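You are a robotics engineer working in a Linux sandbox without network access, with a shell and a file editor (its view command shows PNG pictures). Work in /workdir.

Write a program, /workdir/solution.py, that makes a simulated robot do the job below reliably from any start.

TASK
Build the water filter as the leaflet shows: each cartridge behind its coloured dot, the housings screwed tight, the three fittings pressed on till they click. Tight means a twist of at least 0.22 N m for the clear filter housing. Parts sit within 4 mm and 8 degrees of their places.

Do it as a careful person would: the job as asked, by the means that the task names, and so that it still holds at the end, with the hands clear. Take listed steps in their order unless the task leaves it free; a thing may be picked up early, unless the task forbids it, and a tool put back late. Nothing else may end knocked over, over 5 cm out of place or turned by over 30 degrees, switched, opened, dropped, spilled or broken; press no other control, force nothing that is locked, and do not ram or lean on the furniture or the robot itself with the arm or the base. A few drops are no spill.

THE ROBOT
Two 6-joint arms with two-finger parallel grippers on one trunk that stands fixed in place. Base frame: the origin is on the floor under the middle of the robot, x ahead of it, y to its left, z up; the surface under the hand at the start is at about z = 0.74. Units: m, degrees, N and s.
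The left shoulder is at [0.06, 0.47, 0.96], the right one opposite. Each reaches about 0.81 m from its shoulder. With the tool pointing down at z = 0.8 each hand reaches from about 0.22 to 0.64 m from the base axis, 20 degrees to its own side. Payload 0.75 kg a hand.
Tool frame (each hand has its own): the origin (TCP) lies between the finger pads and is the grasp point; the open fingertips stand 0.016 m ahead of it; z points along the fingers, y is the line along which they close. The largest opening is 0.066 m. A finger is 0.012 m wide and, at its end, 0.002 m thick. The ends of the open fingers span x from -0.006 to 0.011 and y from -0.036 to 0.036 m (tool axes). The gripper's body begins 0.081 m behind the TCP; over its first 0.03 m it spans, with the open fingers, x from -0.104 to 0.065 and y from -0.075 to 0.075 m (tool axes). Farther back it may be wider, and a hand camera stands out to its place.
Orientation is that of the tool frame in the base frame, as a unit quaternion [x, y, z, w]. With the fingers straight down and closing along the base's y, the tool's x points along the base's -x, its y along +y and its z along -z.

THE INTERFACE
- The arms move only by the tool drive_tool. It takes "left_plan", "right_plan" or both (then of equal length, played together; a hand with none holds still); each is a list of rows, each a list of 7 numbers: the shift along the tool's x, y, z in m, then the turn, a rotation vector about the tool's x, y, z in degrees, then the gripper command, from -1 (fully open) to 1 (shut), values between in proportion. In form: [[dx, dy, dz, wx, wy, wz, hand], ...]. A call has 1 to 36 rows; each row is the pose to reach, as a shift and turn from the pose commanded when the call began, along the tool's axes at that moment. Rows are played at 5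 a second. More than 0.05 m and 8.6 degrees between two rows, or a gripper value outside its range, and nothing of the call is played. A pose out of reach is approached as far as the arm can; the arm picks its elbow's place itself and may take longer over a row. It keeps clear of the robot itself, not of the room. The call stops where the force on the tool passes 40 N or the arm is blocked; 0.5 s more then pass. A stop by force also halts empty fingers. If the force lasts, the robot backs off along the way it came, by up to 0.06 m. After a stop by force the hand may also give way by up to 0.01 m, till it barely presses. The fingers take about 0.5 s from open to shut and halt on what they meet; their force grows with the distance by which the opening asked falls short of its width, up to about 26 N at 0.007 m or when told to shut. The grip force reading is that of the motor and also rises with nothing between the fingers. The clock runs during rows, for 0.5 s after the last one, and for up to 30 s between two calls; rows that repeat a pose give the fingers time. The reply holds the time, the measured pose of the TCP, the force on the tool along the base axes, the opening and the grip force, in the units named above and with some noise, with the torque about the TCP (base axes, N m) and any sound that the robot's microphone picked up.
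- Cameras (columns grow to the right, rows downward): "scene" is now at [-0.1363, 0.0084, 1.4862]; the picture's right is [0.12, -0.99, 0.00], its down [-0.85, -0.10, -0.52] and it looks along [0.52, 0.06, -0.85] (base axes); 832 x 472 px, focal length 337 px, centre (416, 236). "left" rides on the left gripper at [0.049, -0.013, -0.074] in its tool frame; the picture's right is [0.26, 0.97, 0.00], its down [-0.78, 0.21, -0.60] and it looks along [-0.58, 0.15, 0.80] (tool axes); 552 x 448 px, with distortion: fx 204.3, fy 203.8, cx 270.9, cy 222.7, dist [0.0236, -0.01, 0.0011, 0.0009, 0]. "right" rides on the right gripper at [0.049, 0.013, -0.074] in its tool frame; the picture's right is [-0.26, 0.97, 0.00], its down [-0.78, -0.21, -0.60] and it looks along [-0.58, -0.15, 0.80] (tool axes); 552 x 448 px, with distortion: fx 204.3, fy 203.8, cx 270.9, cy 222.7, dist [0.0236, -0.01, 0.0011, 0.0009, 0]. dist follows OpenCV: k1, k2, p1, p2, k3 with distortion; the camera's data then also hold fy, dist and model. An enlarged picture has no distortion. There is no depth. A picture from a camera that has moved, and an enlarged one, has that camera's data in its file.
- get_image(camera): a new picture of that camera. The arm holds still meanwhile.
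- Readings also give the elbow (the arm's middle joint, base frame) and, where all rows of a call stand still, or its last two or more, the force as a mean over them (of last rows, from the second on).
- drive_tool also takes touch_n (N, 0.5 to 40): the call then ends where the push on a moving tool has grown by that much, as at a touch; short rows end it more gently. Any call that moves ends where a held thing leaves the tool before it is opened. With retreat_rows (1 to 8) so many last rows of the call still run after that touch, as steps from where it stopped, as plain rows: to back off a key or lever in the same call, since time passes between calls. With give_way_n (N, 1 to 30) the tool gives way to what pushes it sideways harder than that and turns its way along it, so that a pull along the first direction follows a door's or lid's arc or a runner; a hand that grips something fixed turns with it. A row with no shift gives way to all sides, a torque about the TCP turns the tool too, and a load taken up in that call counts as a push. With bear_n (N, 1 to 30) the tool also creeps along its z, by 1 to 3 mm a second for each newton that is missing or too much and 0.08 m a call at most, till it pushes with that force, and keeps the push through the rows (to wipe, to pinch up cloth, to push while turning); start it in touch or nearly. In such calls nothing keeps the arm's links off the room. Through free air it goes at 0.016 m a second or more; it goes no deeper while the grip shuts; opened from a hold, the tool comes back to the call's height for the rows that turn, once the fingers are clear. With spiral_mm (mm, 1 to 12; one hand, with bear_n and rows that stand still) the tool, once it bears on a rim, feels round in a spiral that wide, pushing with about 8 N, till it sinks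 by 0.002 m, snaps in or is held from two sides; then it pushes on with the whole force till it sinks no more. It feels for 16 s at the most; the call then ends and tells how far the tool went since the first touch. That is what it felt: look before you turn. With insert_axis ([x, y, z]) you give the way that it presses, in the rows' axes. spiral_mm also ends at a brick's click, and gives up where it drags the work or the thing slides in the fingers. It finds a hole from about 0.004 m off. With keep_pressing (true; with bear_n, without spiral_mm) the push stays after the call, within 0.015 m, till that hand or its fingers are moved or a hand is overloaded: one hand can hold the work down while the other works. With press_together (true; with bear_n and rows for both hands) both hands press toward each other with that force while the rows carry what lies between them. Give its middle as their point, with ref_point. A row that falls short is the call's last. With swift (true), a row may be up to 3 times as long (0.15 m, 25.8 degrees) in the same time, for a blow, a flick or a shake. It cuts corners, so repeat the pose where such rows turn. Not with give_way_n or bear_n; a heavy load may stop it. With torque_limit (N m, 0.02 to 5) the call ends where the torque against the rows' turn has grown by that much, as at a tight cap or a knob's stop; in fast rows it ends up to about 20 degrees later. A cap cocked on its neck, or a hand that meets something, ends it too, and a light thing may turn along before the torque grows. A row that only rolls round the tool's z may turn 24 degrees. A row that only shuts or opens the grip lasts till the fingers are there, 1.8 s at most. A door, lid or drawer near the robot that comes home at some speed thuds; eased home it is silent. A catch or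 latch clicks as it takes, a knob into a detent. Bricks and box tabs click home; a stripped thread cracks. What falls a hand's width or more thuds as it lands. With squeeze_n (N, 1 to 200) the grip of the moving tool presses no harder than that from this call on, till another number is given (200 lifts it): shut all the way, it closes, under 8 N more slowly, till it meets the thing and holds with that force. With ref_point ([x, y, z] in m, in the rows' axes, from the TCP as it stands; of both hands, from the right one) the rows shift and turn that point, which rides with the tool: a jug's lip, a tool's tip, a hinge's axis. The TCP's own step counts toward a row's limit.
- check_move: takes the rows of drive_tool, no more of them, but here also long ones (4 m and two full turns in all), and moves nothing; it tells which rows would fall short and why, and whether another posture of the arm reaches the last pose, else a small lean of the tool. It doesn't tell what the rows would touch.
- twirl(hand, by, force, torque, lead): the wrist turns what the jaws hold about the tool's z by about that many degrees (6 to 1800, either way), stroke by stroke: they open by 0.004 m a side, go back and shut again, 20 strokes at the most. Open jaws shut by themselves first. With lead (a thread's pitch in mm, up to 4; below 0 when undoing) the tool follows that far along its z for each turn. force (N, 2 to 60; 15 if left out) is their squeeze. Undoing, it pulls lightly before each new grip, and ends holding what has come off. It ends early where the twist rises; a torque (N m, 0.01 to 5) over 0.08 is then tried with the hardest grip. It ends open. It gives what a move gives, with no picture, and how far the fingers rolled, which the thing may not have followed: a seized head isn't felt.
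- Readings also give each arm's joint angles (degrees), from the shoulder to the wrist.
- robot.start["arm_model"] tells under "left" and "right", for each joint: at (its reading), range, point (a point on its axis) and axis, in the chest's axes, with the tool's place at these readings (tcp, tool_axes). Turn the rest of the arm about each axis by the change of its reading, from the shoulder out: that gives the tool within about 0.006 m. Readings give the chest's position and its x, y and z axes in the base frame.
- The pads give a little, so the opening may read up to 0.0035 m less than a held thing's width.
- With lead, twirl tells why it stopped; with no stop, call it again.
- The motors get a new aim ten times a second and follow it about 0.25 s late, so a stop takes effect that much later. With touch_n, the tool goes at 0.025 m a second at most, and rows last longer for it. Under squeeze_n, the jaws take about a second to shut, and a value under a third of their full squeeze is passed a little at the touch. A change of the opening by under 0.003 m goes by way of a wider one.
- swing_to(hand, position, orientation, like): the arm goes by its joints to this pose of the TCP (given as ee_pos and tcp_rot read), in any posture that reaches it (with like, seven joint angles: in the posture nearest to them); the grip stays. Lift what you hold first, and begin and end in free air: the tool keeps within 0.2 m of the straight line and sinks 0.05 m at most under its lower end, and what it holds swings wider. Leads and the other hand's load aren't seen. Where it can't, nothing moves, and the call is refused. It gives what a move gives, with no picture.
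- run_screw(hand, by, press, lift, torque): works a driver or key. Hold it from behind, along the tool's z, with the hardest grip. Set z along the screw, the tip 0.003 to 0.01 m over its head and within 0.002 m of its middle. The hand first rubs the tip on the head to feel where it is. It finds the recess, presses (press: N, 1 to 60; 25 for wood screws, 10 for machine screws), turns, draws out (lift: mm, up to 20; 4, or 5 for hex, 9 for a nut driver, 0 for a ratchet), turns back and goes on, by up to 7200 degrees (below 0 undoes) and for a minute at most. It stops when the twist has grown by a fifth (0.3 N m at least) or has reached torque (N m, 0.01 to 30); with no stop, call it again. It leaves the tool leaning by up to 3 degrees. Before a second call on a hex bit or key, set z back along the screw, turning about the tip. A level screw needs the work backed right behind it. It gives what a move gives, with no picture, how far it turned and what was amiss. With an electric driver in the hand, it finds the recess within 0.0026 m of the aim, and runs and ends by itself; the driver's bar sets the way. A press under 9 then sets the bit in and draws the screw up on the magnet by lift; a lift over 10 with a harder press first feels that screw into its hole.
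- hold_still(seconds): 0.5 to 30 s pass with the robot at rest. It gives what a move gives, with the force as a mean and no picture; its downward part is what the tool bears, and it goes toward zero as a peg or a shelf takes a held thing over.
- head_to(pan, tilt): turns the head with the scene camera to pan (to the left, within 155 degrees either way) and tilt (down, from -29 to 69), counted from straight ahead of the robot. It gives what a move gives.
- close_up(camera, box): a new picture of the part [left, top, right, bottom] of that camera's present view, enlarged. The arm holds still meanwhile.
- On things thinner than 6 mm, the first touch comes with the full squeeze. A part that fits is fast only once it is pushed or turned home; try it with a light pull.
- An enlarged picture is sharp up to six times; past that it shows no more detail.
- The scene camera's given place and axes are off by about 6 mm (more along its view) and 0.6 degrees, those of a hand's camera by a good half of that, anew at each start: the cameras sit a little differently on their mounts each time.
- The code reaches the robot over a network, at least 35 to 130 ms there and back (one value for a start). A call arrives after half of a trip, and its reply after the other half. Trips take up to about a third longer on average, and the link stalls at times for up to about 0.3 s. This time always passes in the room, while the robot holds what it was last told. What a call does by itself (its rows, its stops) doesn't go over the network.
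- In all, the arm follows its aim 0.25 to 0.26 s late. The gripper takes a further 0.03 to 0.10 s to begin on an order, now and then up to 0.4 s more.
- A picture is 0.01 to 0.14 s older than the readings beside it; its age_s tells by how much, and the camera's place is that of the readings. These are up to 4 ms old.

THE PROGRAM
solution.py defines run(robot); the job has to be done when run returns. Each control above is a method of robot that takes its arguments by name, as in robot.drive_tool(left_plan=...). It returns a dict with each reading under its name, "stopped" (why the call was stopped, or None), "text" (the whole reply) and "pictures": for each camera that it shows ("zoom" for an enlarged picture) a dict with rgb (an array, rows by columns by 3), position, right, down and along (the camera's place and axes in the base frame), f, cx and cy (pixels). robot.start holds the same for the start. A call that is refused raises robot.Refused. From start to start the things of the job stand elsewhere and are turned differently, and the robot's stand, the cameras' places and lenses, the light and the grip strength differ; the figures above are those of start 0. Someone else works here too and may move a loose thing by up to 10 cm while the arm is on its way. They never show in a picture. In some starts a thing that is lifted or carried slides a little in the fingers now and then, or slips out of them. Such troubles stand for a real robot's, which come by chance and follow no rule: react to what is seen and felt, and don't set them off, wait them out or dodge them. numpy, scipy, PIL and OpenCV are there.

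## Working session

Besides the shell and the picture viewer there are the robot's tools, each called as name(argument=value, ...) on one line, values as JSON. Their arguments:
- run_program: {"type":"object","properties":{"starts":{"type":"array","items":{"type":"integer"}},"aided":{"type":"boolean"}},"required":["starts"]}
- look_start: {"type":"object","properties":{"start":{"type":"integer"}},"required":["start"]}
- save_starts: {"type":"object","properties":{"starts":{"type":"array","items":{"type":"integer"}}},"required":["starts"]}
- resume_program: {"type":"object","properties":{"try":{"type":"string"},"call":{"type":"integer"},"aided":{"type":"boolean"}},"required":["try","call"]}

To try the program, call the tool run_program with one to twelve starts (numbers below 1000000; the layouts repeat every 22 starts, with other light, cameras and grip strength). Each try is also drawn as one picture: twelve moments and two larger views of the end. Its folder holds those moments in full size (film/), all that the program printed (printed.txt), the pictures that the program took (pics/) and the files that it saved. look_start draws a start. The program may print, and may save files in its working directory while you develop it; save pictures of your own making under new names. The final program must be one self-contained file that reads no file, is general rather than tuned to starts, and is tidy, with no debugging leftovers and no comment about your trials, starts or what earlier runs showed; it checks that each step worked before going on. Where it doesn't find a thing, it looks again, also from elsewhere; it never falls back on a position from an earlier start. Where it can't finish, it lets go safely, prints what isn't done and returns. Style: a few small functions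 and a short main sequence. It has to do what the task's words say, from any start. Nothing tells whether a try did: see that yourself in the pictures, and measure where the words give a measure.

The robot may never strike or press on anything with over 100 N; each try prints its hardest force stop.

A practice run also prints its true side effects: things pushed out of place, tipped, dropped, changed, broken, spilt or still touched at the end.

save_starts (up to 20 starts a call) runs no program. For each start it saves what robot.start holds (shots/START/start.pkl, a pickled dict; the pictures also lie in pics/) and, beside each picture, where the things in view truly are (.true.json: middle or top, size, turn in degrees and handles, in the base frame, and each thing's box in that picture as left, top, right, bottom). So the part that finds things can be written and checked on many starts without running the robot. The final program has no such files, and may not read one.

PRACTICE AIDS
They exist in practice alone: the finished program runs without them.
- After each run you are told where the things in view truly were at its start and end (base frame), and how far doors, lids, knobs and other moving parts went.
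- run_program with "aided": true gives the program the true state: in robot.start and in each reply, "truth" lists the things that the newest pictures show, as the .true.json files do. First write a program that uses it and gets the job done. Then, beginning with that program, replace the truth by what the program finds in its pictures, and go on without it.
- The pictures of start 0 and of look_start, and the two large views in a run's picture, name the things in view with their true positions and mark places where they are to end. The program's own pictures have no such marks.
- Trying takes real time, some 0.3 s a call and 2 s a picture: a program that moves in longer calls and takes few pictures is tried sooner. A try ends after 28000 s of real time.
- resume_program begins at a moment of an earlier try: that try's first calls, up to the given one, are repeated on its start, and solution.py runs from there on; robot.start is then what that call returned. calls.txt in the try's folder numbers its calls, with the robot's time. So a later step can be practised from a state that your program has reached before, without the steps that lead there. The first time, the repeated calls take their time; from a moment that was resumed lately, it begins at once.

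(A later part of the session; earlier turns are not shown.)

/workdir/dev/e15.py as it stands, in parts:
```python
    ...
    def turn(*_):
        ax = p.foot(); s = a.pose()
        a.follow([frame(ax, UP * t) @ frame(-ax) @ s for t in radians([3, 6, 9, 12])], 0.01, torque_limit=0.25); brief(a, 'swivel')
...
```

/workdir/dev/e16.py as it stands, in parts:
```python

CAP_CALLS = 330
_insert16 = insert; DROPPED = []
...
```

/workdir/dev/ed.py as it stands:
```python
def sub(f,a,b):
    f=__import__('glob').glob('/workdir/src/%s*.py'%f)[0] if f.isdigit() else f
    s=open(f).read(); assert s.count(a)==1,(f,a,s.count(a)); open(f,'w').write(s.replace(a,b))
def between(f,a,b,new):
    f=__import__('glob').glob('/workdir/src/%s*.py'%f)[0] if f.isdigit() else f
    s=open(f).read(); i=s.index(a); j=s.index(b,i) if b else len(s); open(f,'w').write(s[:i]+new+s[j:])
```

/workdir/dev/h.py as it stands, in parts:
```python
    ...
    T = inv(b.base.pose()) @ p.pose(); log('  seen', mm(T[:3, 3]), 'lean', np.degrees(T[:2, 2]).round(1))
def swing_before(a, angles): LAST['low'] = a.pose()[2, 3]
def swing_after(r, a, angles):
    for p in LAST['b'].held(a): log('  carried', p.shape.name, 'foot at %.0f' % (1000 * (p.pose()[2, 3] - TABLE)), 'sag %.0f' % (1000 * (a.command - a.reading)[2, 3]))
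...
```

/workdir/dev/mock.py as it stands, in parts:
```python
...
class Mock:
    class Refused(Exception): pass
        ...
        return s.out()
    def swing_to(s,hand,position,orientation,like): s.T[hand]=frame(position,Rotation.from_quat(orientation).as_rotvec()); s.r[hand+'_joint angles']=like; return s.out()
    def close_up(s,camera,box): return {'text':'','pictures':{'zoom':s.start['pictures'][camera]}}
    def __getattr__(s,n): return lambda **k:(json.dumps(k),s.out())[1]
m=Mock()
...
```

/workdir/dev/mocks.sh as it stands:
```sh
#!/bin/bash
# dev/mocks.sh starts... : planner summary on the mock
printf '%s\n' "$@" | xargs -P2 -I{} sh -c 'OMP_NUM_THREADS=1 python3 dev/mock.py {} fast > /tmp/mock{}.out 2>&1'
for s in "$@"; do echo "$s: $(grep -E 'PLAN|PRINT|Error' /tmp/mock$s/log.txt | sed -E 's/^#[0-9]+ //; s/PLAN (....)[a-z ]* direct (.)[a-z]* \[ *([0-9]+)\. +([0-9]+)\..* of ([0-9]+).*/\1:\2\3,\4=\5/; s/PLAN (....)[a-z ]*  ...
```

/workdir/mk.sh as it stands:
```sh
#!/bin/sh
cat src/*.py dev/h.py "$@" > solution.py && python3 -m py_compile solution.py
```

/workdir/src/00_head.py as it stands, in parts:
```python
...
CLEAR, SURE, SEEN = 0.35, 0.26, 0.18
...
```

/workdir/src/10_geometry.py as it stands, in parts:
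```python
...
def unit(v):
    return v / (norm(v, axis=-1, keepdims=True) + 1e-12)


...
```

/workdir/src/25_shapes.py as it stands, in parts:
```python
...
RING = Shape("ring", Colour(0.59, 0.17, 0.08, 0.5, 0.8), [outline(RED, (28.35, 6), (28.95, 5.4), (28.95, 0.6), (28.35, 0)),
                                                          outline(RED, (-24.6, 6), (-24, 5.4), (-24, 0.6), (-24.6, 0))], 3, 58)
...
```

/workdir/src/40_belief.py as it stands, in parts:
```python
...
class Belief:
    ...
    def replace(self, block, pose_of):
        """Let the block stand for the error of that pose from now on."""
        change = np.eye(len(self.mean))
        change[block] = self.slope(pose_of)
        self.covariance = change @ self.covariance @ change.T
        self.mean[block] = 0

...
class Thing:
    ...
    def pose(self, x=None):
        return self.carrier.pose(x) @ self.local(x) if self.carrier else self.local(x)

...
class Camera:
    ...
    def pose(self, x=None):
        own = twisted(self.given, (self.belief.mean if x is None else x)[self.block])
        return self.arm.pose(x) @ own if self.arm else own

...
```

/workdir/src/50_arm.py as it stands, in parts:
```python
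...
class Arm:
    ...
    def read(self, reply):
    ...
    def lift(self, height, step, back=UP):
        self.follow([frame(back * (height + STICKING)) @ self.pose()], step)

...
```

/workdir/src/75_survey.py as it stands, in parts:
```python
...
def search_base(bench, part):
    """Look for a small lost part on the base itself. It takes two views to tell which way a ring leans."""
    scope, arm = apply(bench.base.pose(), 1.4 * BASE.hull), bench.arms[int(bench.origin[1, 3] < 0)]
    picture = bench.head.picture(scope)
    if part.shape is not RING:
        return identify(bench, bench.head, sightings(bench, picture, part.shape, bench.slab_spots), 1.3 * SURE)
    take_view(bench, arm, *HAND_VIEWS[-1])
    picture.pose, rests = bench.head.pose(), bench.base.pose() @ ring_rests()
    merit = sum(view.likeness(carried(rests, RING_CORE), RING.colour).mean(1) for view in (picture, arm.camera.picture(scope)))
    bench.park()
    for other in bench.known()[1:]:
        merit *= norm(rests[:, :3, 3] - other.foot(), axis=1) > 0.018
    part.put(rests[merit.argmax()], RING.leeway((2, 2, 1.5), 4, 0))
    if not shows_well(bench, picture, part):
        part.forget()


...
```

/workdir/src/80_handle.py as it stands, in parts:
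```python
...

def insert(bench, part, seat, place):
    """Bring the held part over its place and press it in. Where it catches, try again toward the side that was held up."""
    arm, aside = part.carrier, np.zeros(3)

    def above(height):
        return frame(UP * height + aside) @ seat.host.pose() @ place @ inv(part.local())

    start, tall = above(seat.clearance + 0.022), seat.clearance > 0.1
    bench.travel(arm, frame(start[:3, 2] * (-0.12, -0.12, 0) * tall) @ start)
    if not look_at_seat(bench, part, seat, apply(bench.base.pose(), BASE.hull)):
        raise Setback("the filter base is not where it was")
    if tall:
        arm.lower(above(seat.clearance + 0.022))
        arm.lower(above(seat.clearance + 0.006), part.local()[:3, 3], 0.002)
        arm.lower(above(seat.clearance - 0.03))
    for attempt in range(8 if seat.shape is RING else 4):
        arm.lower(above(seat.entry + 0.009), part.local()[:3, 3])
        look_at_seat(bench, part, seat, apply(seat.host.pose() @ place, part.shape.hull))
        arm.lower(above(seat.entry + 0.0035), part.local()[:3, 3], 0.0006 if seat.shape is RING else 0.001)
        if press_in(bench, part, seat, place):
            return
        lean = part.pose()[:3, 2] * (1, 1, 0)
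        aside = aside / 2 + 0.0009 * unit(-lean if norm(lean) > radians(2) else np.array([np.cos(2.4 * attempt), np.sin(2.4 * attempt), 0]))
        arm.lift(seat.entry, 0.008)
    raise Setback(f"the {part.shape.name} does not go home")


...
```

run_program(starts=[23,45,29,22,26,30,56,25], aided=true)

```text
start 23: the program crashed; ended at 80 s after 80 calls; force stops 0; side effects: wf spout is still touched; picture: runs/037_start23/film.png
truly, at the start (base frame, m): water filter base middle [0.495, -0.04, 0.767], turned -90.0 degrees; orange sealing ring middle [0.3, 0.228, 0.743], turned -122.0 degrees; white cartridge middle [0.512, 0.127, 0.79], turned 95.0 degrees; blue end piece middle [0.382, 0.079, 0.746], turned 171.0 degrees; orange sealing ring middle [0.305, 0.093, 0.743], turned -53.0 degrees; black cartridge middle [0.417, 0.242, 0.79], turned 88.0 degrees; blue end piece middle [0.405, 0.162, 0.746], turned 133.0 degrees; orange sealing ring middle [0.291, 0.001, 0.743], turned 80.0 degrees; green cartridge middle [0.493, 0.208, 0.79], turned 87.0 degrees; blue end piece middle [0.361, -0.162, 0.746], turned 53.0 degrees; clear filter housing middle [0.523, -0.258, 0.802], turned 82.0 degrees; clear filter housing middle [0.324, -0.272, 0.802], turned 65.0 degrees; clear filter housing middle [0.427, -0.252, 0.802], turned 127.0 degrees; grey inlet elbow middle [0.37, 0.018, 0.755], turned 147.0 degrees; red flow knob middle [0.334, -0.1, 0.75], turned 0.0 degrees; swan neck spout middle [0.648, -0.321, 0.81], turned 129.0 degrees
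truly, at the end (base frame, m): water filter base middle [0.495, -0.04, 0.767], turned -90.0 degrees; orange sealing ring middle [0.3, 0.228, 0.743], turned -122.0 degrees; white cartridge middle [0.512, 0.127, 0.79], turned 95.0 degrees; blue end piece middle [0.382, 0.079, 0.746], turned 171.0 degrees; orange sealing ring middle [0.305, 0.093, 0.743], turned -53.0 degrees; black cartridge middle [0.417, 0.242, 0.79], turned 88.0 degrees; blue end piece middle [0.405, 0.162, 0.746], turned 133.0 degrees; orange sealing ring middle [0.291, 0.001, 0.743], turned 80.0 degrees; green cartridge middle [0.493, 0.208, 0.79], turned 87.0 degrees; blue end piece middle [0.361, -0.162, 0.746], turned 53.0 degrees; clear filter housing middle [0.523, -0.258, 0.802], turned 82.0 degrees; clear filter housing middle [0.324, -0.272, 0.802], turned 65.0 degrees; clear filter housing middle [0.427, -0.252, 0.802], turned 127.0 degrees; grey inlet elbow middle [0.37, 0.018, 0.755], turned 147.0 degrees; red flow knob middle [0.334, -0.1, 0.75], turned 0.0 degrees; swan neck spout middle [0.569, -0.322, 1.052], turned 130.0 degrees
 call
    try: r = getattr(s.robot, name)(**kw)
             ~~~~~~~~~~~~~~~~~~~~~~^^^^^^
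           ~~~~~~~~~~~~^^
Refused: it found no way there; nothing moved

During handling of the above exception, another exception occurred:

Traceback (most recent call last):
  File "solution.py", line 815, in swing
    self.order("swing_to", hand=self.side, position=pose[:3, 3].tolist(), like=like.tolist(),
    ~~~~~~~~~~^^^^^^^^^^^^^^^^^^^^^^^^^^^^^^^^^^^^^^^^^^^^^^^^^^^^^^^^^^^^^^^^^^^^^^^^^^^^^^^
  File "solution.py", line 753, in order
    raise Refusal(str(refusal))
<run_path>.Refusal: it found no way there; nothing moved

During handling of the above exception, another exception occurred:

Traceback (most recent call last):
  File "solution.py", line 1855, in run
    else: _run(Spy(robot))
          ~~~~^^^^^^^^^^^^
  File "solution.py", line 1703, in run
    build(bench)
    ~~~~~^^^^^^^
  File "solution.py", line 1876, in build
    return fill(Seat(SPOUT, base, (*STUBS['spout'], 0.028), -np.pi / 2, 0.012, 0.012))
  File "solution.py", line 1841, in persist
    r = _persist(b, step, what)
  File "solution.py", line 1647, in persist
    part = step(bench, goal, attempt)
  File "solution.py", line 1679, in install
    set_down(bench, part, seat_pose(goal))
    ~~~~~~~~^^^^^^^^^^^^^^^^^^^^^^^^^^^^^^
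  File "solution.py", line 1500, in set_down
    bench.travel(arm, raised(pose, 0.03) @ inv(part.local()))
    ~~~~~~~~~~~~^^^^^^^^^^^^^^^^^^^^^^^^^^^^^^^^^^^^^^^^^^^^^
  File "solution.py", line 1093, in travel
    arm.swing(angles)
    ~~~~~~~~~^^^^^^^^
  File "solution.py", line 1772, in new
    r = old(*a, **k)
  File "solution.py", line 820, in swing
    self.swing((self.angles + angles) / 2, halvings - 1)
    ~~~~~~~~~~^^^^^^^^^^^^^^^^^^^^^^^^^^^^^^^^^^^^^^^^^^
  File "solution.py", line 1771, in new
    if before: before(*a)
               ~~~~~~^^^^
TypeError: swing_before() takes 2 positional arguments but 3 were given

start 45: the program crashed; ended at 73 s after 77 calls; force stops 0; side effects: wf spout is still touched; picture: runs/037_start45/film.png
truly, at the start (base frame, m): water filter base middle [0.495, -0.04, 0.767], turned -90.0 degrees; orange sealing ring middle [0.3, 0.228, 0.743], turned -122.0 degrees; white cartridge middle [0.512, 0.127, 0.79], turned 95.0 degrees; blue end piece middle [0.382, 0.079, 0.746], turned 171.0 degrees; orange sealing ring middle [0.305, 0.093, 0.743], turned -53.0 degrees; black cartridge middle [0.417, 0.242, 0.79], turned 88.0 degrees; blue end piece middle [0.405, 0.162, 0.746], turned 133.0 degrees; orange sealing ring middle [0.291, 0.001, 0.743], turned 80.0 degrees; green cartridge middle [0.493, 0.208, 0.79], turned 87.0 degrees; blue end piece middle [0.361, -0.162, 0.746], turned 53.0 degrees; clear filter housing middle [0.523, -0.258, 0.802], turned 82.0 degrees; clear filter housing middle [0.324, -0.272, 0.802], turned 65.0 degrees; clear filter housing middle [0.427, -0.252, 0.802], turned 127.0 degrees; grey inlet elbow middle [0.37, 0.018, 0.755], turned 147.0 degrees; red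 flow knob middle [0.334, -0.1, 0.75], turned 0.0 degrees; swan neck spout middle [0.648, -0.321, 0.81], turned 129.0 degrees
truly, at the end (base frame, m): water filter base middle [0.495, -0.04, 0.767], turned -90.0 degrees; orange sealing ring middle [0.3, 0.228, 0.743], turned -122.0 degrees; white cartridge middle [0.512, 0.127, 0.79], turned 95.0 degrees; blue end piece middle [0.382, 0.079, 0.746], turned 171.0 degrees; orange sealing ring middle [0.305, 0.093, 0.743], turned -53.0 degrees; black cartridge middle [0.417, 0.242, 0.79], turned 88.0 degrees; blue end piece middle [0.405, 0.162, 0.746], turned 133.0 degrees; orange sealing ring middle [0.291, 0.001, 0.743], turned 80.0 degrees; green cartridge middle [0.493, 0.208, 0.79], turned 87.0 degrees; blue end piece middle [0.361, -0.162, 0.746], turned 53.0 degrees; clear filter housing middle [0.523, -0.258, 0.802], turned 82.0 degrees; clear filter housing middle [0.324, -0.272, 0.802], turned 65.0 degrees; clear filter housing middle [0.427, -0.252, 0.802], turned 127.0 degrees; grey inlet elbow middle [0.37, 0.018, 0.755], turned 147.0 degrees; red flow knob middle [0.334, -0.1, 0.75], turned 0.0 degrees; swan neck spout middle [0.53, -0.32, 1.084], turned 129.0 degrees
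 call
    try: r = getattr(s.robot, name)(**kw)
             ~~~~~~~~~~~~~~~~~~~~~~^^^^^^
           ~~~~~~~~~~~~^^
Refused: it found no way there; nothing moved

During handling of the above exception, another exception occurred:

Traceback (most recent call last):
  File "solution.py", line 815, in swing
    self.order("swing_to", hand=self.side, position=pose[:3, 3].tolist(), like=like.tolist(),
    ~~~~~~~~~~^^^^^^^^^^^^^^^^^^^^^^^^^^^^^^^^^^^^^^^^^^^^^^^^^^^^^^^^^^^^^^^^^^^^^^^^^^^^^^^
  File "solution.py", line 753, in order
    raise Refusal(str(refusal))
<run_path>.Refusal: it found no way there; nothing moved

During handling of the above exception, another exception occurred:

Traceback (most recent call last):
  File "solution.py", line 1855, in run
    else: _run(Spy(robot))
          ~~~~^^^^^^^^^^^^
  File "solution.py", line 1703, in run
    build(bench)
    ~~~~~^^^^^^^
  File "solution.py", line 1876, in build
    return fill(Seat(SPOUT, base, (*STUBS['spout'], 0.028), -np.pi / 2, 0.012, 0.012))
  File "solution.py", line 1841, in persist
    r = _persist(b, step, what)
  File "solution.py", line 1647, in persist
    part = step(bench, goal, attempt)
  File "solution.py", line 1679, in install
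    set_down(bench, part, seat_pose(goal))
    ~~~~~~~~^^^^^^^^^^^^^^^^^^^^^^^^^^^^^^
  File "solution.py", line 1500, in set_down
    bench.travel(arm, raised(pose, 0.03) @ inv(part.local()))
    ~~~~~~~~~~~~^^^^^^^^^^^^^^^^^^^^^^^^^^^^^^^^^^^^^^^^^^^^^
  File "solution.py", line 1093, in travel
    arm.swing(angles)
    ~~~~~~~~~^^^^^^^^
  File "solution.py", line 1772, in new
    r = old(*a, **k)
  File "solution.py", line 820, in swing
    self.swing((self.angles + angles) / 2, halvings - 1)
    ~~~~~~~~~~^^^^^^^^^^^^^^^^^^^^^^^^^^^^^^^^^^^^^^^^^^
  File "solution.py", line 1771, in new
    if before: before(*a)
               ~~~~~~^^^^
TypeError: swing_before() takes 2 positional arguments but 3 were given

start 29: the program ran to its end; ended at 404 s after 331 calls; force stops 0; side effects: none; picture: runs/037_start29/film.png
truly, at the start (base frame, m): water filter base middle [0.448, -0.006, 0.767], turned -89.0 degrees; orange sealing ring middle [0.358, 0.241, 0.743], turned -2.0 degrees; white cartridge middle [0.443, 0.187, 0.79], turned -122.0 degrees; blue end piece middle [0.234, -0.004, 0.746], turned -7.0 degrees; orange sealing ring middle [0.266, 0.267, 0.743], turned 5.0 degrees; black cartridge middle [0.374, 0.171, 0.79], turned 74.0 degrees; blue end piece middle [0.251, 0.047, 0.746], turned 82.0 degrees; orange sealing ring middle [0.247, 0.127, 0.743], turned 80.0 degrees; green cartridge middle [0.434, 0.28, 0.79], turned 124.0 degrees; blue end piece middle [0.342, -0.019, 0.746], turned 84.0 degrees; clear filter housing middle [0.476, -0.197, 0.802], turned 89.0 degrees; clear filter housing middle [0.45, -0.297, 0.802], turned 78.0 degrees; clear filter housing middle [0.308, -0.089, 0.802], turned 106.0 degrees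; grey inlet elbow middle [0.381, -0.292, 0.755], turned -151.0 degrees; red flow knob middle [0.313, -0.282, 0.75], turned -115.0 degrees; swan neck spout middle [0.26, -0.223, 0.81], turned -95.0 degrees
truly, at the end (base frame, m): water filter base middle [0.436, 0.002, 0.767], turned -83.0 degrees; orange sealing ring middle [0.358, 0.241, 0.743], turned -2.0 degrees; white cartridge middle [0.443, 0.187, 0.79], turned -122.0 degrees; blue end piece middle [0.234, -0.004, 0.746], turned -7.0 degrees; orange sealing ring middle [0.312, 0.039, 0.743], turned -128.0 degrees; black cartridge middle [0.374, 0.171, 0.79], turned 74.0 degrees; blue end piece middle [0.251, 0.047, 0.746], turned 82.0 degrees; orange sealing ring middle [0.457, 0.005, 0.771], turned -83.0 degrees; green cartridge middle [0.434, 0.28, 0.79], turned 124.0 degrees; blue end piece middle [0.342, -0.019, 0.746], turned 84.0 degrees; clear filter housing middle [0.476, -0.197, 0.802], turned 89.0 degrees; clear filter housing middle [0.45, -0.297, 0.802], turned 78.0 degrees; clear filter housing middle [0.308, -0.089, 0.802], turned 106.0 degrees; grey inlet elbow middle [0.381, -0.292, 0.755], turned -151.0 degrees; red flow knob middle [0.313, -0.282, 0.75], turned -115.0 degrees; swan neck spout middle [0.26, -0.223, 0.81], turned -95.0 degrees
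setback: let fall
done: install the ring
setback: let fall
setback: the ring does not go home

start 22: the program ran to its end; ended at 326 s after 269 calls; force stops 0; side effects: none; picture: runs/037_start22/film.png
truly, at the start (base frame, m): water filter base middle [0.507, 0.076, 0.767], turned -89.0 degrees; orange sealing ring middle [0.347, 0.318, 0.743], turned 85.0 degrees; white cartridge middle [0.546, 0.245, 0.79], turned 0.0 degrees; blue end piece middle [0.315, 0.142, 0.746], turned 149.0 degrees; orange sealing ring middle [0.302, 0.236, 0.743], turned 93.0 degrees; black cartridge middle [0.42, 0.304, 0.79], turned 93.0 degrees; blue end piece middle [0.285, -0.016, 0.746], turned 125.0 degrees; orange sealing ring middle [0.311, 0.068, 0.743], turned 18.0 degrees; green cartridge middle [0.539, 0.34, 0.79], turned 69.0 degrees; blue end piece middle [0.388, 0.069, 0.746], turned 65.0 degrees; clear filter housing middle [0.529, -0.134, 0.802], turned -172.0 degrees; clear filter housing middle [0.504, -0.244, 0.802], turned 126.0 degrees; clear filter housing middle [0.369, -0.066, 0.802], turned 66.0 degrees; grey inlet elbow middle [0.382, 0.153, 0.755], turned 144.0 degrees; red flow knob middle [0.386, -0.185, 0.75], turned -17.0 degrees; swan neck spout middle [0.3, -0.173, 0.81], turned -85.0 degrees
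truly, at the end (base frame, m): water filter base middle [0.505, 0.078, 0.767], turned -89.0 degrees; orange sealing ring middle [0.347, 0.318, 0.743], turned 85.0 degrees; white cartridge middle [0.546, 0.245, 0.79], turned 0.0 degrees; blue end piece middle [0.315, 0.142, 0.746], turned 149.0 degrees; orange sealing ring middle [0.525, 0.162, 0.771], turned -82.0 degrees; black cartridge middle [0.42, 0.304, 0.79], turned 93.0 degrees; blue end piece middle [0.285, -0.016, 0.746], turned 125.0 degrees; orange sealing ring middle [0.527, 0.078, 0.771], turned -83.0 degrees; green cartridge middle [0.539, 0.34, 0.79], turned 69.0 degrees; blue end piece middle [0.388, 0.069, 0.746], turned 65.0 degrees; clear filter housing middle [0.529, -0.134, 0.802], turned -172.0 degrees; clear filter housing middle [0.504, -0.244, 0.802], turned 126.0 degrees; clear filter housing middle [0.369, -0.066, 0.802], turned 66.0 degrees; grey inlet elbow middle [0.382, 0.153, 0.755], turned 144.0 degrees; red flow knob middle [0.464, 0.037, 0.778], turned -176.0 degrees; swan neck spout middle [0.3, -0.173, 0.81], turned -85.0 degrees
setback: let fall
done: install the ring
setback: let fall
done: install the ring
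setback: let fall
done: install the knob
The water filter is built.

start 26: the program ran to its end; ended at 360 s after 331 calls; force stops 0; side effects: none; picture: runs/037_start26/film.png
truly, at the start (base frame, m): water filter base middle [0.507, 0.043, 0.767], turned -89.0 degrees; orange sealing ring middle [0.339, 0.329, 0.743], turned 107.0 degrees; white cartridge middle [0.486, 0.277, 0.79], turned 114.0 degrees; blue end piece middle [0.389, 0.241, 0.746], turned -164.0 degrees; orange sealing ring middle [0.298, 0.227, 0.743], turned 108.0 degrees; black cartridge middle [0.433, 0.347, 0.79], turned 86.0 degrees; blue end piece middle [0.281, -0.039, 0.746], turned -143.0 degrees; orange sealing ring middle [0.325, 0.107, 0.743], turned 71.0 degrees; green cartridge middle [0.518, 0.339, 0.79], turned -122.0 degrees; blue end piece middle [0.355, -0.229, 0.746], turned -141.0 degrees; clear filter housing middle [0.532, -0.132, 0.802], turned 82.0 degrees; clear filter housing middle [0.507, -0.24, 0.802], turned 121.0 degrees; clear filter housing middle [0.368, -0.121, 0.802], turned 72.0 degrees; grey inlet elbow middle [0.351, 0.028, 0.755], turned -131.0 degrees; red flow knob middle [0.397, 0.141, 0.75], turned 81.0 degrees; swan neck spout middle [0.293, -0.144, 0.81], turned -92.0 degrees
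truly, at the end (base frame, m): water filter base middle [0.507, 0.043, 0.767], turned -89.0 degrees; orange sealing ring middle [0.339, 0.329, 0.743], turned 107.0 degrees; white cartridge middle [0.486, 0.277, 0.79], turned 114.0 degrees; blue end piece middle [0.389, 0.241, 0.746], turned -164.0 degrees; orange sealing ring middle [0.528, 0.126, 0.771], turned 152.0 degrees; black cartridge middle [0.433, 0.347, 0.79], turned 86.0 degrees; blue end piece middle [0.281, -0.039, 0.746], turned -143.0 degrees; orange sealing ring middle [0.528, 0.042, 0.771], turned 143.0 degrees; green cartridge middle [0.518, 0.339, 0.79], turned -122.0 degrees; blue end piece middle [0.355, -0.229, 0.746], turned -141.0 degrees; clear filter housing middle [0.532, -0.132, 0.802], turned 82.0 degrees; clear filter housing middle [0.507, -0.24, 0.802], turned 121.0 degrees; clear filter housing middle [0.368, -0.121, 0.802], turned 72.0 degrees; grey inlet elbow middle [0.351, 0.028, 0.755], turned -131.0 degrees; red flow knob middle [0.478, 0.034, 0.778], turned 21.0 degrees; swan neck spout middle [0.293, -0.144, 0.81], turned -92.0 degrees
setback: let fall
done: install the ring
setback: let fall
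done: install the ring
setback: let fall
setback: no knob is to be seen

start 30: the program ran to its end; ended at 326 s after 296 calls; force stops 0; side effects: none; picture: runs/037_start30/film.png
truly, at the start (base frame, m): water filter base middle [0.504, -0.131, 0.767], turned -89.0 degrees; orange sealing ring middle [0.345, 0.107, 0.743], turned 87.0 degrees; white cartridge middle [0.5, 0.049, 0.79], turned -144.0 degrees; blue end piece middle [0.413, 0.033, 0.746], turned -157.0 degrees; orange sealing ring middle [0.331, 0.028, 0.743], turned 92.0 degrees; black cartridge middle [0.436, 0.126, 0.79], turned 72.0 degrees; blue end piece middle [0.396, -0.084, 0.746], turned 81.0 degrees; orange sealing ring middle [0.316, -0.092, 0.743], turned -45.0 degrees; green cartridge middle [0.606, 0.113, 0.79], turned 101.0 degrees; blue end piece middle [0.403, -0.182, 0.746], turned 108.0 degrees; clear filter housing middle [0.522, -0.333, 0.802], turned 96.0 degrees; clear filter housing middle [0.413, -0.408, 0.802], turned 99.0 degrees; clear filter housing middle [0.403, -0.318, 0.802], turned 91.0 degrees; grey inlet elbow middle [0.334, -0.204, 0.755], turned -73.0 degrees; red flow knob middle [0.279, -0.213, 0.75], turned -16.0 degrees; swan neck spout middle [0.308, -0.399, 0.81], turned 131.0 degrees
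truly, at the end (base frame, m): water filter base middle [0.504, -0.131, 0.767], turned -89.0 degrees; orange sealing ring middle [0.345, 0.107, 0.743], turned 87.0 degrees; white cartridge middle [0.567, -0.454, 0.79], turned -124.0 degrees; blue end piece middle [0.413, 0.033, 0.746], turned -157.0 degrees; orange sealing ring middle [0.564, -0.054, 0.771], turned 93.0 degrees; black cartridge middle [0.436, 0.126, 0.79], turned 72.0 degrees; blue end piece middle [0.396, -0.084, 0.746], turned 81.0 degrees; orange sealing ring middle [0.525, -0.131, 0.771], turned -29.0 degrees; green cartridge middle [0.606, 0.113, 0.79], turned 101.0 degrees; blue end piece middle [0.403, -0.182, 0.746], turned 108.0 degrees; clear filter housing middle [0.522, -0.333, 0.802], turned 96.0 degrees; clear filter housing middle [0.413, -0.408, 0.802], turned 99.0 degrees; clear filter housing middle [0.403, -0.318, 0.802], turned 91.0 degrees; grey inlet elbow middle [0.334, -0.204, 0.755], turned -73.0 degrees; red flow knob middle [0.279, -0.213, 0.75], turned -16.0 degrees; swan neck spout middle [0.308, -0.399, 0.81], turned 131.0 degrees
setback: let fall
done: install the ring
setback: let fall
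setback: no way is found to carry the ring
setback: no way is found to carry the ring
setback: no way is found to carry the ring
setback: no way is found to carry the ring
setback: no way is found to carry the ring
setback: no way is found to carry the ring
setback: no way is found to carry the ring
setback: no way is found to carry the ring
Not done: could not install the ring
Still to be fitted: end piece, housing, ring, end piece, housing, ring, end piece, housing, white cartridge, black cartridge, green cartridge, elbow, knob, spout

start 56: the program ran to its end; ended at 313 s after 258 calls; force stops 0; side effects: none; picture: runs/037_start56/film.png
truly, at the start (base frame, m): water filter base middle [0.495, 0.01, 0.767], turned -90.0 degrees; orange sealing ring middle [0.297, 0.273, 0.743], turned 4.0 degrees; white cartridge middle [0.524, 0.175, 0.79], turned 98.0 degrees; blue end piece middle [0.311, 0.084, 0.746], turned 106.0 degrees; orange sealing ring middle [0.346, 0.186, 0.743], turned 79.0 degrees; black cartridge middle [0.393, 0.274, 0.79], turned 104.0 degrees; blue end piece middle [0.431, 0.172, 0.746], turned 101.0 degrees; orange sealing ring middle [0.266, -0.145, 0.743], turned 131.0 degrees; green cartridge middle [0.595, 0.265, 0.79], turned 118.0 degrees; blue end piece middle [0.378, -0.061, 0.746], turned 144.0 degrees; clear filter housing middle [0.525, -0.171, 0.802], turned 20.0 degrees; clear filter housing middle [0.563, -0.285, 0.802], turned 56.0 degrees; clear filter housing middle [0.379, -0.146, 0.802], turned 91.0 degrees; grey inlet elbow middle [0.318, -0.049, 0.755], turned 4.0 degrees; red flow knob middle [0.425, -0.217, 0.75], turned 151.0 degrees; swan neck spout middle [0.3, -0.263, 0.81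], turned -141.0 degrees
truly, at the end (base frame, m): water filter base middle [0.491, 0.013, 0.767], turned -89.0 degrees; orange sealing ring middle [0.512, 0.096, 0.771], turned 88.0 degrees; white cartridge middle [0.524, 0.175, 0.79], turned 98.0 degrees; blue end piece middle [0.311, 0.084, 0.746], turned 106.0 degrees; orange sealing ring middle [0.514, 0.014, 0.771], turned -22.0 degrees; black cartridge middle [0.393, 0.274, 0.79], turned 104.0 degrees; blue end piece middle [0.431, 0.172, 0.746], turned 101.0 degrees; orange sealing ring middle [0.266, -0.145, 0.743], turned 131.0 degrees; green cartridge middle [0.595, 0.265, 0.79], turned 118.0 degrees; blue end piece middle [0.378, -0.061, 0.746], turned 144.0 degrees; clear filter housing middle [0.525, -0.171, 0.802], turned 20.0 degrees; clear filter housing middle [0.563, -0.285, 0.802], turned 56.0 degrees; clear filter housing middle [0.379, -0.146, 0.802], turned 91.0 degrees; grey inlet elbow middle [0.318, -0.049, 0.755], turned 4.0 degrees; red flow knob middle [0.425, -0.217, 0.75], turned 151.0 degrees; swan neck spout middle [0.3, -0.263, 0.81], turned -141.0 degrees
setback: let fall
setback: the ring has turned in the fingers
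done: install the ring
setback: let fall
done: install the ring
The water filter is built.

start 25: the program crashed; ended at 200 s after 179 calls; force stops 0; side effects: wf seal1 is still touched; picture: runs/037_start25/film.png
truly, at the start (base frame, m): water filter base middle [0.579, -0.135, 0.767], turned -92.0 degrees; orange sealing ring middle [0.394, 0.125, 0.743], turned -18.0 degrees; white cartridge middle [0.609, 0.059, 0.79], turned 94.0 degrees; blue end piece middle [0.537, 0.034, 0.746], turned 101.0 degrees; orange sealing ring middle [0.446, 0.03, 0.743], turned 17.0 degrees; black cartridge middle [0.5, 0.107, 0.79], turned 95.0 degrees; orange sealing ring middle [0.399, -0.08, 0.743], turned 100.0 degrees; green cartridge middle [0.639, 0.132, 0.79], turned 41.0 degrees; blue end piece middle [0.463, -0.037, 0.746], turned -83.0 degrees; clear filter housing middle [0.585, -0.311, 0.802], turned 87.0 degrees; clear filter housing middle [0.617, -0.435, 0.802], turned 110.0 degrees; clear filter housing middle [0.458, -0.246, 0.802], turned 115.0 degrees; grey inlet elbow middle [0.361, 0.057, 0.755], turned 157.0 degrees; red flow knob middle [0.395, -0.171, 0.75], turned -67.0 degrees; swan neck spout middle [0.43, -0.354, 0.81], turned 8.0 degrees; nylon wheel middle [0.475, -0.52, 0.745], turned 90.0 degrees
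truly, at the end (base frame, m): water filter base middle [0.579, -0.135, 0.767], turned -92.0 degrees; orange sealing ring middle [0.394, 0.125, 0.743], turned -18.0 degrees; white cartridge middle [0.609, 0.059, 0.79], turned 94.0 degrees; blue end piece middle [0.537, 0.034, 0.746], turned 101.0 degrees; orange sealing ring middle [0.584, -0.066, 0.906], turned -9.0 degrees; black cartridge middle [0.5, 0.107, 0.79], turned 95.0 degrees; blue end piece middle [0.564, 0.135, 0.746], turned 4.0 degrees; orange sealing ring middle [0.601, -0.135, 0.771], turned 40.0 degrees; green cartridge middle [0.639, 0.132, 0.79], turned 41.0 degrees; blue end piece middle [0.463, -0.037, 0.746], turned -83.0 degrees; clear filter housing middle [0.585, -0.311, 0.802], turned 87.0 degrees; clear filter housing middle [0.617, -0.435, 0.802], turned 110.0 degrees; clear filter housing middle [0.458, -0.246, 0.802], turned 115.0 degrees; grey inlet elbow middle [0.361, 0.057, 0.755], turned 157.0 degrees; red flow knob middle [0.395, -0.171, 0.75], turned -67.0 degrees; swan neck spout middle [0.43, -0.354, 0.81], turned 8.0 degrees
File "solution.py", line 815, in swing
    self.order("swing_to", hand=self.side, position=pose[:3, 3].tolist(), like=like.tolist(),
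    ~~~~~~~~~~^^^^^^^^^^^^^^^^^^^^^^^^^^^^^^^^^^^^^^^^^^^^^^^^^^^^^^^^^^^^^^^^^^^^^^^^^^^^^^^
               orientation=Rotation.from_matrix(pose[:3, :3]).as_quat().tolist())
               ^^^^^^^^^^^^^^^^^^^^^^^^^^^^^^^^^^^^^^^^^^^^^^^^^^^^^^^^^^^^^^^^^^
  File "solution.py", line 753, in order
    raise Refusal(str(refusal))
<run_path>.Refusal: it found no way there; nothing moved

During handling of the above exception, another exception occurred:

Traceback (most recent call last):
  File "solution.py", line 1855, in run
    else: _run(Spy(robot))
          ~~~~^^^^^^^^^^^^
  File "solution.py", line 1703, in run
    build(bench)
    ~~~~~^^^^^^^
  File "solution.py", line 1877, in build
    for k in (1, 0): fill(Seat(RING, base, (*BOSSES[k], 0.028), None, 0.015, 0.027))
                     ~~~~^^^^^^^^^^^^^^^^^^^^^^^^^^^^^^^^^^^^^^^^^^^^^^^^^^^^^^^^^^^
  File "solution.py", line 1841, in persist
    r = _persist(b, step, what)
  File "solution.py", line 1647, in persist
    part = step(bench, goal, attempt)
  File "solution.py", line 1675, in install
    mount(bench, part, grasp, seat)
    ~~~~~^^^^^^^^^^^^^^^^^^^^^^^^^^
  File "solution.py", line 1527, in mount
    insert(bench, part, seat, place)
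    ~~~~~~^^^^^^^^^^^^^^^^^^^^^^^^^^
  File "solution.py", line 1864, in insert
    if seat.shape is SPOUT or seat.at in DROPPED: return _insert16(b, part, seat, place)
                                                         ~~~~~~~~~^^^^^^^^^^^^^^^^^^^^^^
  File "solution.py", line 1473, in insert
    bench.travel(arm, frame(start[:3, 2] * (-0.12, -0.12, 0) * tall) @ start)
    ~~~~~~~~~~~~^^^^^^^^^^^^^^^^^^^^^^^^^^^^^^^^^^^^^^^^^^^^^^^^^^^^^^^^^^^^^
  File "solution.py", line 1093, in travel
    arm.swing(angles)
    ~~~~~~~~~^^^^^^^^
  File "solution.py", line 1772, in new
    r = old(*a, **k)
  File "solution.py", line 820, in swing
    self.swing((self.angles + angles) / 2, halvings - 1)
    ~~~~~~~~~~^^^^^^^^^^^^^^^^^^^^^^^^^^^^^^^^^^^^^^^^^^
  File "solution.py", line 1771, in new
    if before: before(*a)
               ~~~~~~^^^^
TypeError: swing_before() takes 2 positional arguments but 3 were given
```

```bash
cd /workdir; sed -i 's/def swing_before(a, angles)/def swing_before(a, angles, *x)/; s/def swing_after(r, a, angles)/def swing_after(r, a, angles, *x)/' dev/h.py; for s in 23 45 29 22 26 30 56 25; do echo "== $s"; grep -E 'PRINT (DROP|SEARCH|setback)|PLAN|REFUSED|ROUTE' runs/037_start$s/log.txt | grep -v 'let fall' | cut -c1-190 | sed 's/array//g' | head -12; done
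```

```text
== 23
#61 PLAN spout RELAY  [300.8 -67.4 740. ] yaw 260 right [ 60. 250. 260.] [ 653.7 -340.6  740. ] pick cost 9.3 of 21.4
#77   ROUTE crowded [103.  75.  58.  47.  40.  12.  12.  10.   9.  10.   9.  10.   9.  10.]
#79   REFUSED swing_to it found no way there; nothing moved
== 45
#61 PLAN spout RELAY  [ 487.  -361.9  740. ] yaw 200 right [ 60. 250. 200.] [ 656.3 -342.   740. ] pick cost 8.7 of 20.7
#74   ROUTE crowded [150.  99. 100. 112. 116.  94.  58.  24.  10.  11.  10.  11.  10.  11.]
#76   REFUSED swing_to it found no way there; nothing moved
== 29
#60 PLAN ring direct left [ 20. 180. 130.] [241.8 126.7 740. ] pick cost 2.0 of 5.3
#80 PRINT DROP [([0.358, 0.241, 0.743], 0), ([0.266, 0.267, 0.743], 0), ([0.448, -0.001, 0.785], 31)]
#92 PRINT SEARCH [('ring', ([446.4,  -1.4, 779.4]), ([-393.5,   66.1]))]
#92 PLAN ring direct right [ 15. 350.  60.] [446.4  -1.4 779.4] pick cost 2.2 of 5.4
#143 PLAN ring direct left [  0.   0. 220.] [261.6 267.  740. ] pick cost 2.5 of 5.0
#163 PRINT DROP [([0.358, 0.241, 0.743], 0), ([0.456, 0.083, 0.781], 21), ([0.47, -0.006, 0.771], 0)]
#175 PRINT SEARCH [('ring', ([454.4,  83.5, 777.5]), ([-308.7,  178. ]))]
#175 PLAN ring direct left [  0. 320. 260.] [454.4  83.5 777.5] pick cost 2.3 of 4.8
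#321 PRINT setback: the ring does not go home
== 22
#60 PLAN ring direct left [ 15. 300.  20.] [308.7  66.5 740. ] pick cost 1.6 of 4.7
#80 PRINT DROP [([0.347, 0.318, 0.743], 0), ([0.302, 0.236, 0.743], 0), ([0.516, 0.085, 0.781], 21)]
#92 PRINT SEARCH [('ring', ([515.1,  83.5, 777.5]), ([-284.2,  212.3]))]
#92 PLAN ring direct left [ 15.  80. 240.] [515.1  83.5 777.5] pick cost 2.6 of 5.7
#135 PLAN ring direct left [  0. 320. 250.] [298.7 234.9 740. ] pick cost 1.6 of 4.0
#155 PRINT DROP [([0.347, 0.318, 0.743], 0), ([0.511, 0.165, 0.781], 21), ([0.528, 0.078, 0.771], 0)]
#167 PRINT SEARCH [('ring', ([509.2, 163.4, 777.7]), ([-350.3,   82.8]))]
#167 PLAN ring direct left [  0. 290. 300.] [509.2 163.4 777.7] pick cost 2.4 of 5.0
#211 PLAN knob direct right [ 20. 150. 260.] [ 383.2 -187.1  740. ] pick cost 3.6 of 7.0
#232 PRINT DROP [([0.472, 0.065, 0.778], 0)]
#237 PRINT SEARCH [('knob', ([470.4,  63.7, 768. ]), ([0., 0.]))]
#237 PLAN knob direct left [ 10.  40. 300.] [470.4  63.7 768. ] pick cost 2.6 of 4.4
== 26
#60 PLAN ring direct left [ 20. 210. 110.] [325.9 108.  740. ] pick cost 1.8 of 5.3
#80 PRINT DROP [([0.339, 0.329, 0.743], 0), ([0.298, 0.227, 0.743], 0), ([0.505, 0.008, 0.779], 17)]
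#92 PRINT SEARCH [('ring', ([506.6,   8.2, 775.9]), ([-178.2, -230.8]))]
#92 PLAN ring direct left [ 35. 350. 320.] [506.6   8.2 775.9] pick cost 5.1 of 9.5
#132 PLAN ring direct left [ 10. 320. 350.] [299.8 228.3 740. ] pick cost 2.3 of 4.8
#152 PRINT DROP [([0.339, 0.329, 0.743], 0), ([0.509, 0.105, 0.785], 30), ([0.528, 0.042, 0.771], 0)]
#164 PRINT SEARCH [('ring', ([509.8, 105.4, 782.3]), ([-360.6, -363.8]))]
#164 PLAN ring direct left [ 10. 260.  50.] [509.8 105.4 782.3] pick cost 1.5 of 4.0
#209 PLAN knob direct left [ 20.  40. 300.] [398.4 142.2 740. ] pick cost 0.7 of 2.9
#229 PRINT DROP [([0.478, 0.034, 0.778], 0)]
#235 PRINT SEARCH []
#282 PRINT setback: no knob is to be seen
== 30
#60 PLAN ring direct right [  5.  60. 350.] [314.8 -91.1 740. ] pick cost 1.3 of 3.8
#81 PRINT DROP [([0.345, 0.107, 0.743], 0), ([0.331, 0.028, 0.743], 0), ([0.503, -0.148, 0.785], 29)]
#94 PRINT SEARCH [('ring', ([ 500.8, -148.4,  781. ]), ([-431.3, -238.2]))]
#94 PLAN ring direct right [ 0. 60. 30.] [ 500.8 -148.4  781. ] pick cost 2.1 of 5.0
#152 PLAN ring direct right [ 20.  60. 340.] [330.5  28.3 740. ] pick cost 1.7 of 5.0
#173 PRINT DROP [([0.345, 0.107, 0.743], 0), ([0.564, -0.054, 0.771], 41), ([0.525, -0.131, 0.771], 0)]
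#185 PRINT SEARCH [('ring', ([559.9, -54.5, 769.3]), ([660.4,  16.4]))]
#185 PLAN white cartridge RELAY  [ 565.1 -452.2  740. ] yaw 20 right [35. 50. 20.] [498.8  49.9 740. ] pick cost 1.0 of 7.4
#210 PRINT setback: no way is found to carry the ring
#223 PRINT SEARCH [('ring', ([559.8, -54.9, 769.3]), ([660.3,  15.3]))]
#223 PRINT setback: no way is found to carry the ring
#235 PRINT SEARCH [('ring', ([559.3, -55.4, 769.2]), ([650.4,  10.7]))]
== 56
#60 PLAN ring direct left [ 25.  60. 250.] [346.2 180.3 740. ] pick cost 2.0 of 5.8
#81 PRINT DROP [([0.297, 0.273, 0.743], 0), ([0.475, 0.015, 0.779], 17), ([0.266, -0.145, 0.743], 0)]
#93 PRINT SEARCH [('ring', ([473.8,   7.2, 776.5]), ([-291.6,   27.3]))]
#93 PLAN ring direct left [ 25.  20. 290.] [473.8   7.2 776.5] pick cost 2.7 of 6.6
#128 PRINT setback: the ring has turned in the fingers
#141 PLAN ring direct right [25. 40. 10.] [373.9  80.6 740. ] pick cost 2.1 of 6.2
#186 PLAN ring direct left [  5. 320. 350.] [297.  267.9 740. ] pick cost 2.2 of 6.1
#207 PRINT DROP [([0.514, 0.092, 0.78], 19), ([0.515, 0.013, 0.771], 0), ([0.266, -0.145, 0.743], 0)]
#219 PRINT SEARCH [('ring', ([515.5,  84.1, 776.7]), ([ -10.9, -317.5]))]
#219 PLAN ring direct left [ 25. 290.  90.] [515.5  84.1 776.7] pick cost 2.5 of 6.9
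== 25
#59 PLAN ring direct right [ 20. 340.  60.] [402.5 -80.4 740. ] pick cost 1.7 of 5.4
#80 PRINT DROP [([0.394, 0.125, 0.743], 0), ([0.446, 0.03, 0.743], 0), ([0.571, -0.156, 0.779], 18)]
#92 PRINT SEARCH [('ring', ([ 575.8, -155.9,  776. ]), ([-261.8, -163.8]))]
#92 PLAN ring direct right [ 20. 160. 240.] [ 575.8 -155.9  776. ] pick cost 5.0 of 8.7
#129 PLAN ring direct right [ 35.  70. 340.] [449.3  29.6 740. ] pick cost 2.7 of 8.2
#153 PRINT DROP [([0.394, 0.125, 0.743], 0), ([0.579, -0.063, 0.785], 31), ([0.601, -0.135, 0.771], 0)]
#165 PRINT SEARCH [('ring', ([585.1, -63.6, 780.6]), ([-463.7, -232.6]))]
#165 PLAN ring direct right [35.  0. 50.] [585.1 -63.6 780.6] pick cost 4.2 of 9.8
#178   REFUSED swing_to it found no way there; nothing moved
```

```bash
cd /workdir; awk -F'[# ]' '$2>=229 && $2<=236' runs/037_start26/log.txt | cut -c1-160 | head -30; echo; awk -F'[# ]' '$2>=176 && $2<=240' runs/037_start29/log.txt | grep -v 'drive_tool' | cut -c1-150 | head -42; echo; awk -F'[# ]' '$2>=62' runs/037_start23/log.txt | cut -c1-170 | head -16
```

```text
#229 PRINT DROP [([0.478, 0.034, 0.778], 0)]
#229 PRINT setback: let fall
#230   fit57 scene base OK q0.48 n604 chi0.3 [-0.2 -0.3 -0.1  0.  -0.  -0. ]
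#231   fit58 scene knob BAD q0.00 n54 chi0.0 [-0.  -0.  -0.   0.1 -0.   0. ]
#231 FORGET knob [466.2   2.6 768. ]
#232   judge knob 0.01/0.02 [592.3 342.3] 0 f717
#232   judge knob 0.00/0.00 [580.4 337.3] -0 f717
#232   judge knob 0.04/0.05 [ 536.7 -207.1] 0 f717
#232   judge knob 0.00/0.01 [598.3 344.6] -0 f717
#232   judge knob 0.11/0.14 [242.3 367.4] -0 f717
#232   judge knob 0.01/0.02 [592.3 342.3] 0 f717
#232   judge knob 0.12/0.15 [560.7 -95.2] -0 f717
#232   judge knob 0.01/0.02 [524.  375.6] 0 f717
#233   judge knob 0.38/0.50 [479.9  34.4] 0 f1934
#233   judge knob 0.21/0.20 [490.4  34.9] 0 f1934
#233   judge fallen knob 0.30/0.24 [475.5  34.1] 0 f1934
#234   judge knob 0.28/0.37 [478.4  34.2] -0 f2305
#234   judge fallen knob 0.29/0.23 [475.4  34.1] 0 f2305
#234   judge knob 0.25/0.23 [490.1  34.9] 0 f2305
#235   judge knob 0.30/0.40 [478.4  34.2] 0 f2305
#235   judge fallen knob 0.35/0.28 [477.2  34.3] -0 f2305
#235   judge knob 0.24/0.23 [490.1  34.9] 0 f2305
#235 PRINT SEARCH []

#179   fit45 left ring OK q0.58 n235 chi0.7 [ 0.9 -0.9 -0.2  0.3  0.6  0. ]
#181   fit46 left ring OK q0.53 n295 chi0.6 [ 0.   0.   0.  -0.3  0.2 -0. ]
#187   fit47 left ring OK q0.49 n293 chi2.8 [ 1.2 -1.   0.6  1.3 -1.4  0. ]
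#188 in hand [1.2 1.5 9.9] 0.0561
#190   carried ring foot at 95 sag 8
#192   fit48 left ring OK q0.47 n161 chi0.5 [-0.  -0.2 -0.4  0.2 -0.5 -0. ]
#192   fit49 left base OK q0.56 n214 chi1.5 [-2.1 -1.6 -0.3  0.1 -0.1  0. ]
#192   seen [25.  84.1 79.5] lean [-0.6  0.8]
#194   fit50 left ring OK q0.51 n338 chi0.5 [ 0.   0.1  0.5  0.2 -0.2 -0. ]
#194   fit51 left base OK q0.67 n154 chi1.3 [-0.6 -0.4 -0.5 -0.1 -0.1  0. ]
#194   seen [22.6 83.2 54.7] lean [-0.3  0. ]
#200   bear 2 foot in base [21.9 82.8 45.6] tool yaw -140 slid [-0.1 -0.1  0.3  0.4 -0.6 -0. ]
#201   sunk [22.8 82.  45.1] [0.  0.7 0.5] 0.0561
#202   fit52 left ring OK q0.47 n338 chi0.2 [-0.   0.   0.  -0.2  0.2  0. ]
#202   fit53 left base OK q0.57 n146 chi0.7 [-0.3  0.1 -0.1 -0.   0.1  0.2]
#202   seen [23.3 81.8 45.3] lean [-0.1  0. ]
#202   bear 2 foot in base [23.3 81.8 45.3] tool yaw -140 slid [-0.1 -0.1  0.3  0.2 -0.4 -0. ]
#203   sunk [23.4 81.5 42. ] [-0.2  1.1  0.3] 0.0561
#204   fit54 left ring OK q0.50 n281 chi0.5 [ 0.   0.   0.2  0.5  0.4 -0. ]
#204   fit55 left base OK q0.59 n123 chi0.4 [-0.1 -0.2  0.   0.  -0.   0. ]
#204   seen [23.6 81.7 42.1] lean [-0.8 -0.2]
#204   bear 2 foot in base [23.6 81.7 42.1] tool yaw -140 slid [-0.1 -0.   0.5  0.7  0.1 -0. ]
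#205   sunk [23.3 82.1 41.2] [-2.9  2.1  2.4] 0.0561
#206   fit56 left ring OK q0.52 n265 chi0.1 [-0.   0.   0.  -0.2  0.  -0. ]
#206   fit57 left base OK q0.57 n125 chi0.4 [-0.   0.1  0.  -0.   0.1 -0. ]
#206   seen [23.4 82.  41.3] lean [-0.4 -0.4]
#209   fit58 left ring OK q0.51 n333 chi0.5 [ 0.  -0.  -0.2 -0.2 -0.6  0. ]
#209   fit59 left base OK q0.66 n152 chi0.3 [ 0.1 -0.1 -0.   0.  -0.1  0.1]
#209   seen [22.9 81.5 51.9] lean [0.1 0.4]
#219   lower x10 [-0.2 -0.4 -0.6] [-45.  68.  38.   0.  76.  96.] lead [ 0.1 -0.6  0.4 -0.2 -0.2 -0.1] F [ 2.4 -1.2  0.4]
#219   bear 2 foot in base [22.7 82.6 45.9] tool yaw -140 slid [-0.1 -0.   0.3  0.3 -0.5 -0. ]
#220   sunk [23.5 81.8 44.9] [ 0.4 -0.7  1.1] 0.0561
#221   fit60 left ring OK q0.47 n338 chi0.2 [-0.1 -0.   0.1  0.1  0.3 -0. ]
#221   fit61 left base OK q0.58 n146 chi0.6 [-0.4  0.1 -0.1 -0.  -0.   0. ]
#221   seen [23.9 81.7 45.1] lean [-0.5 -0. ]
#221   bear 2 foot in base [23.9 81.7 45.1] tool yaw -140 slid [-0.2 -0.1  0.4  0.4 -0.2 -0. ]
#222   sunk [24.1 81.5 42.2] [-0.8  0.6  2.7] 0.0561
#223   fit62 left ring OK q0.49 n280 chi0.2 [ 0.   0.   0.1  0.2  0.2 -0. ]
#223   fit63 left base OK q0.63 n128 chi0.2 [ 0.  -0.1  0.   0.  -0.   0. ]
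#223   seen [24.1 81.5 42.2] lean [-0.7 -0.2]
#223   bear 2 foot in base [24.1 81.5 42.2] tool yaw -140 slid [-0.1 -0.   0.5  0.6 -0.  -0. ]
#224   sunk [23.8 81.7 41.7] [-0.5  1.6  3. ] 0.0565

#65   fit10 right spout OK q0.29 n192 chi1.1 [-0.5 -6.   1.4 -0.3  0.2  0.7]
#65   fit11 right spout OK q0.29 n192 chi0.9 [-0.5 -6.1  1.4 -0.2  0.2  0.6]
#68   fit12 right spout OK q0.30 n187 chi1.0 [ 0.   0.6  1.  -0.  -0.1  3.3]
#68   fit13 right spout OK q0.30 n187 chi0.9 [-0.1  0.5  0.9 -0.  -0.1  5. ]
#76   fit14 right spout OK q0.29 n127 chi0.9 [ 0.1 -0.8  0.6  0.  -0.3 -0.1]
#76   fit15 right spout OK q0.30 n127 chi0.5 [ 0.3 -0.7  0.6  0.1 -0.6  0.1]
#77 in hand [ 3.3 -1.2 11.6] 0.0066
#77   ROUTE crowded [103.  75.  58.  47.  40.  12.  12.  10.   9.  10.   9.  10.   9.  10.]
#79   carried spout foot at 240 sag 16
#79   REFUSED swing_to it found no way there; nothing moved
#79 Traceback (most recent call last):
Refused: it found no way there; nothing moved
During handling of the above exception, another exception occurred:
<run_path>.Refusal: it found no way there; nothing moved
During handling of the above exception, another exception occurred:
TypeError: swing_before() takes 2 positional arguments but 3 were given
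```

```bash
cd /workdir; python3 - <<'E'
exec(open('dev/ed.py').read())
sub('75',"bench.slab_spots), 1.3 * SURE)","bench.slab_spots), SURE)")
between('80','        lean = part.pose()[:3, 2] * (1, 1, 0)\n','        arm.lift(seat.entry','''        aside = aside / 2 + 0.0009 * unit(way_out(part, seat.host.pose() @ place, attempt))
''')
sub('80','''def insert(bench''','''def way_out(part, goal, attempt):
    """The side toward which to try a part that has caught: the one that was held up, the one it has strayed from, or each in turn."""
    lean, miss = part.pose()[:3, 2] * (1, 1, 0), (part.pose() - goal)[:3, 3] * (1, 1, 0)
    if norm(lean) > radians(2):
        return -lean
    if part.shape is RING and norm(miss) > 0.001:
        return -miss
    return np.array([np.cos(2.4 * attempt), np.sin(2.4 * attempt), 0])


def insert(bench''')
sub('80',"Where it catches, try again toward the side that was held up.","Where it catches, try again a little aside.")
E
sed -i 's/CAP_CALLS = 330/CAP_CALLS = 230/' dev/e16.py; ./mk.sh dev/e16.py; python3 - <<'E'
import subprocess
s=open('/workdir/dev/mock.py').read()
s=s.replace("    def swing_to(s,hand,position,orientation,like): s.T[hand]","    def swing_to(s,hand,position,orientation,like):\n        if abs(np.subtract(like,s.r[hand+'_joint angles'])).max()>float(os.environ.get('REFUSE',999)): raise s.Refused('no way')\n        s.T[hand]")
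open('/workdir/dev/mock.py','w').write(s)
E
REFUSE=30 timeout 200 dev/mocks.sh 1; grep -c REFUSED /tmp/mock1/log.txt
```

```text
1: PLAN spout RELAY  [305. -60. 740.] yaw 240 right [ 50. 260. 240.] [ 662.2 -338.5  740. ] pick cost 109.8 of 121.0 spou:r0,180=0 PRINT done: install the spout PRINT The water filter is built. 
32
```

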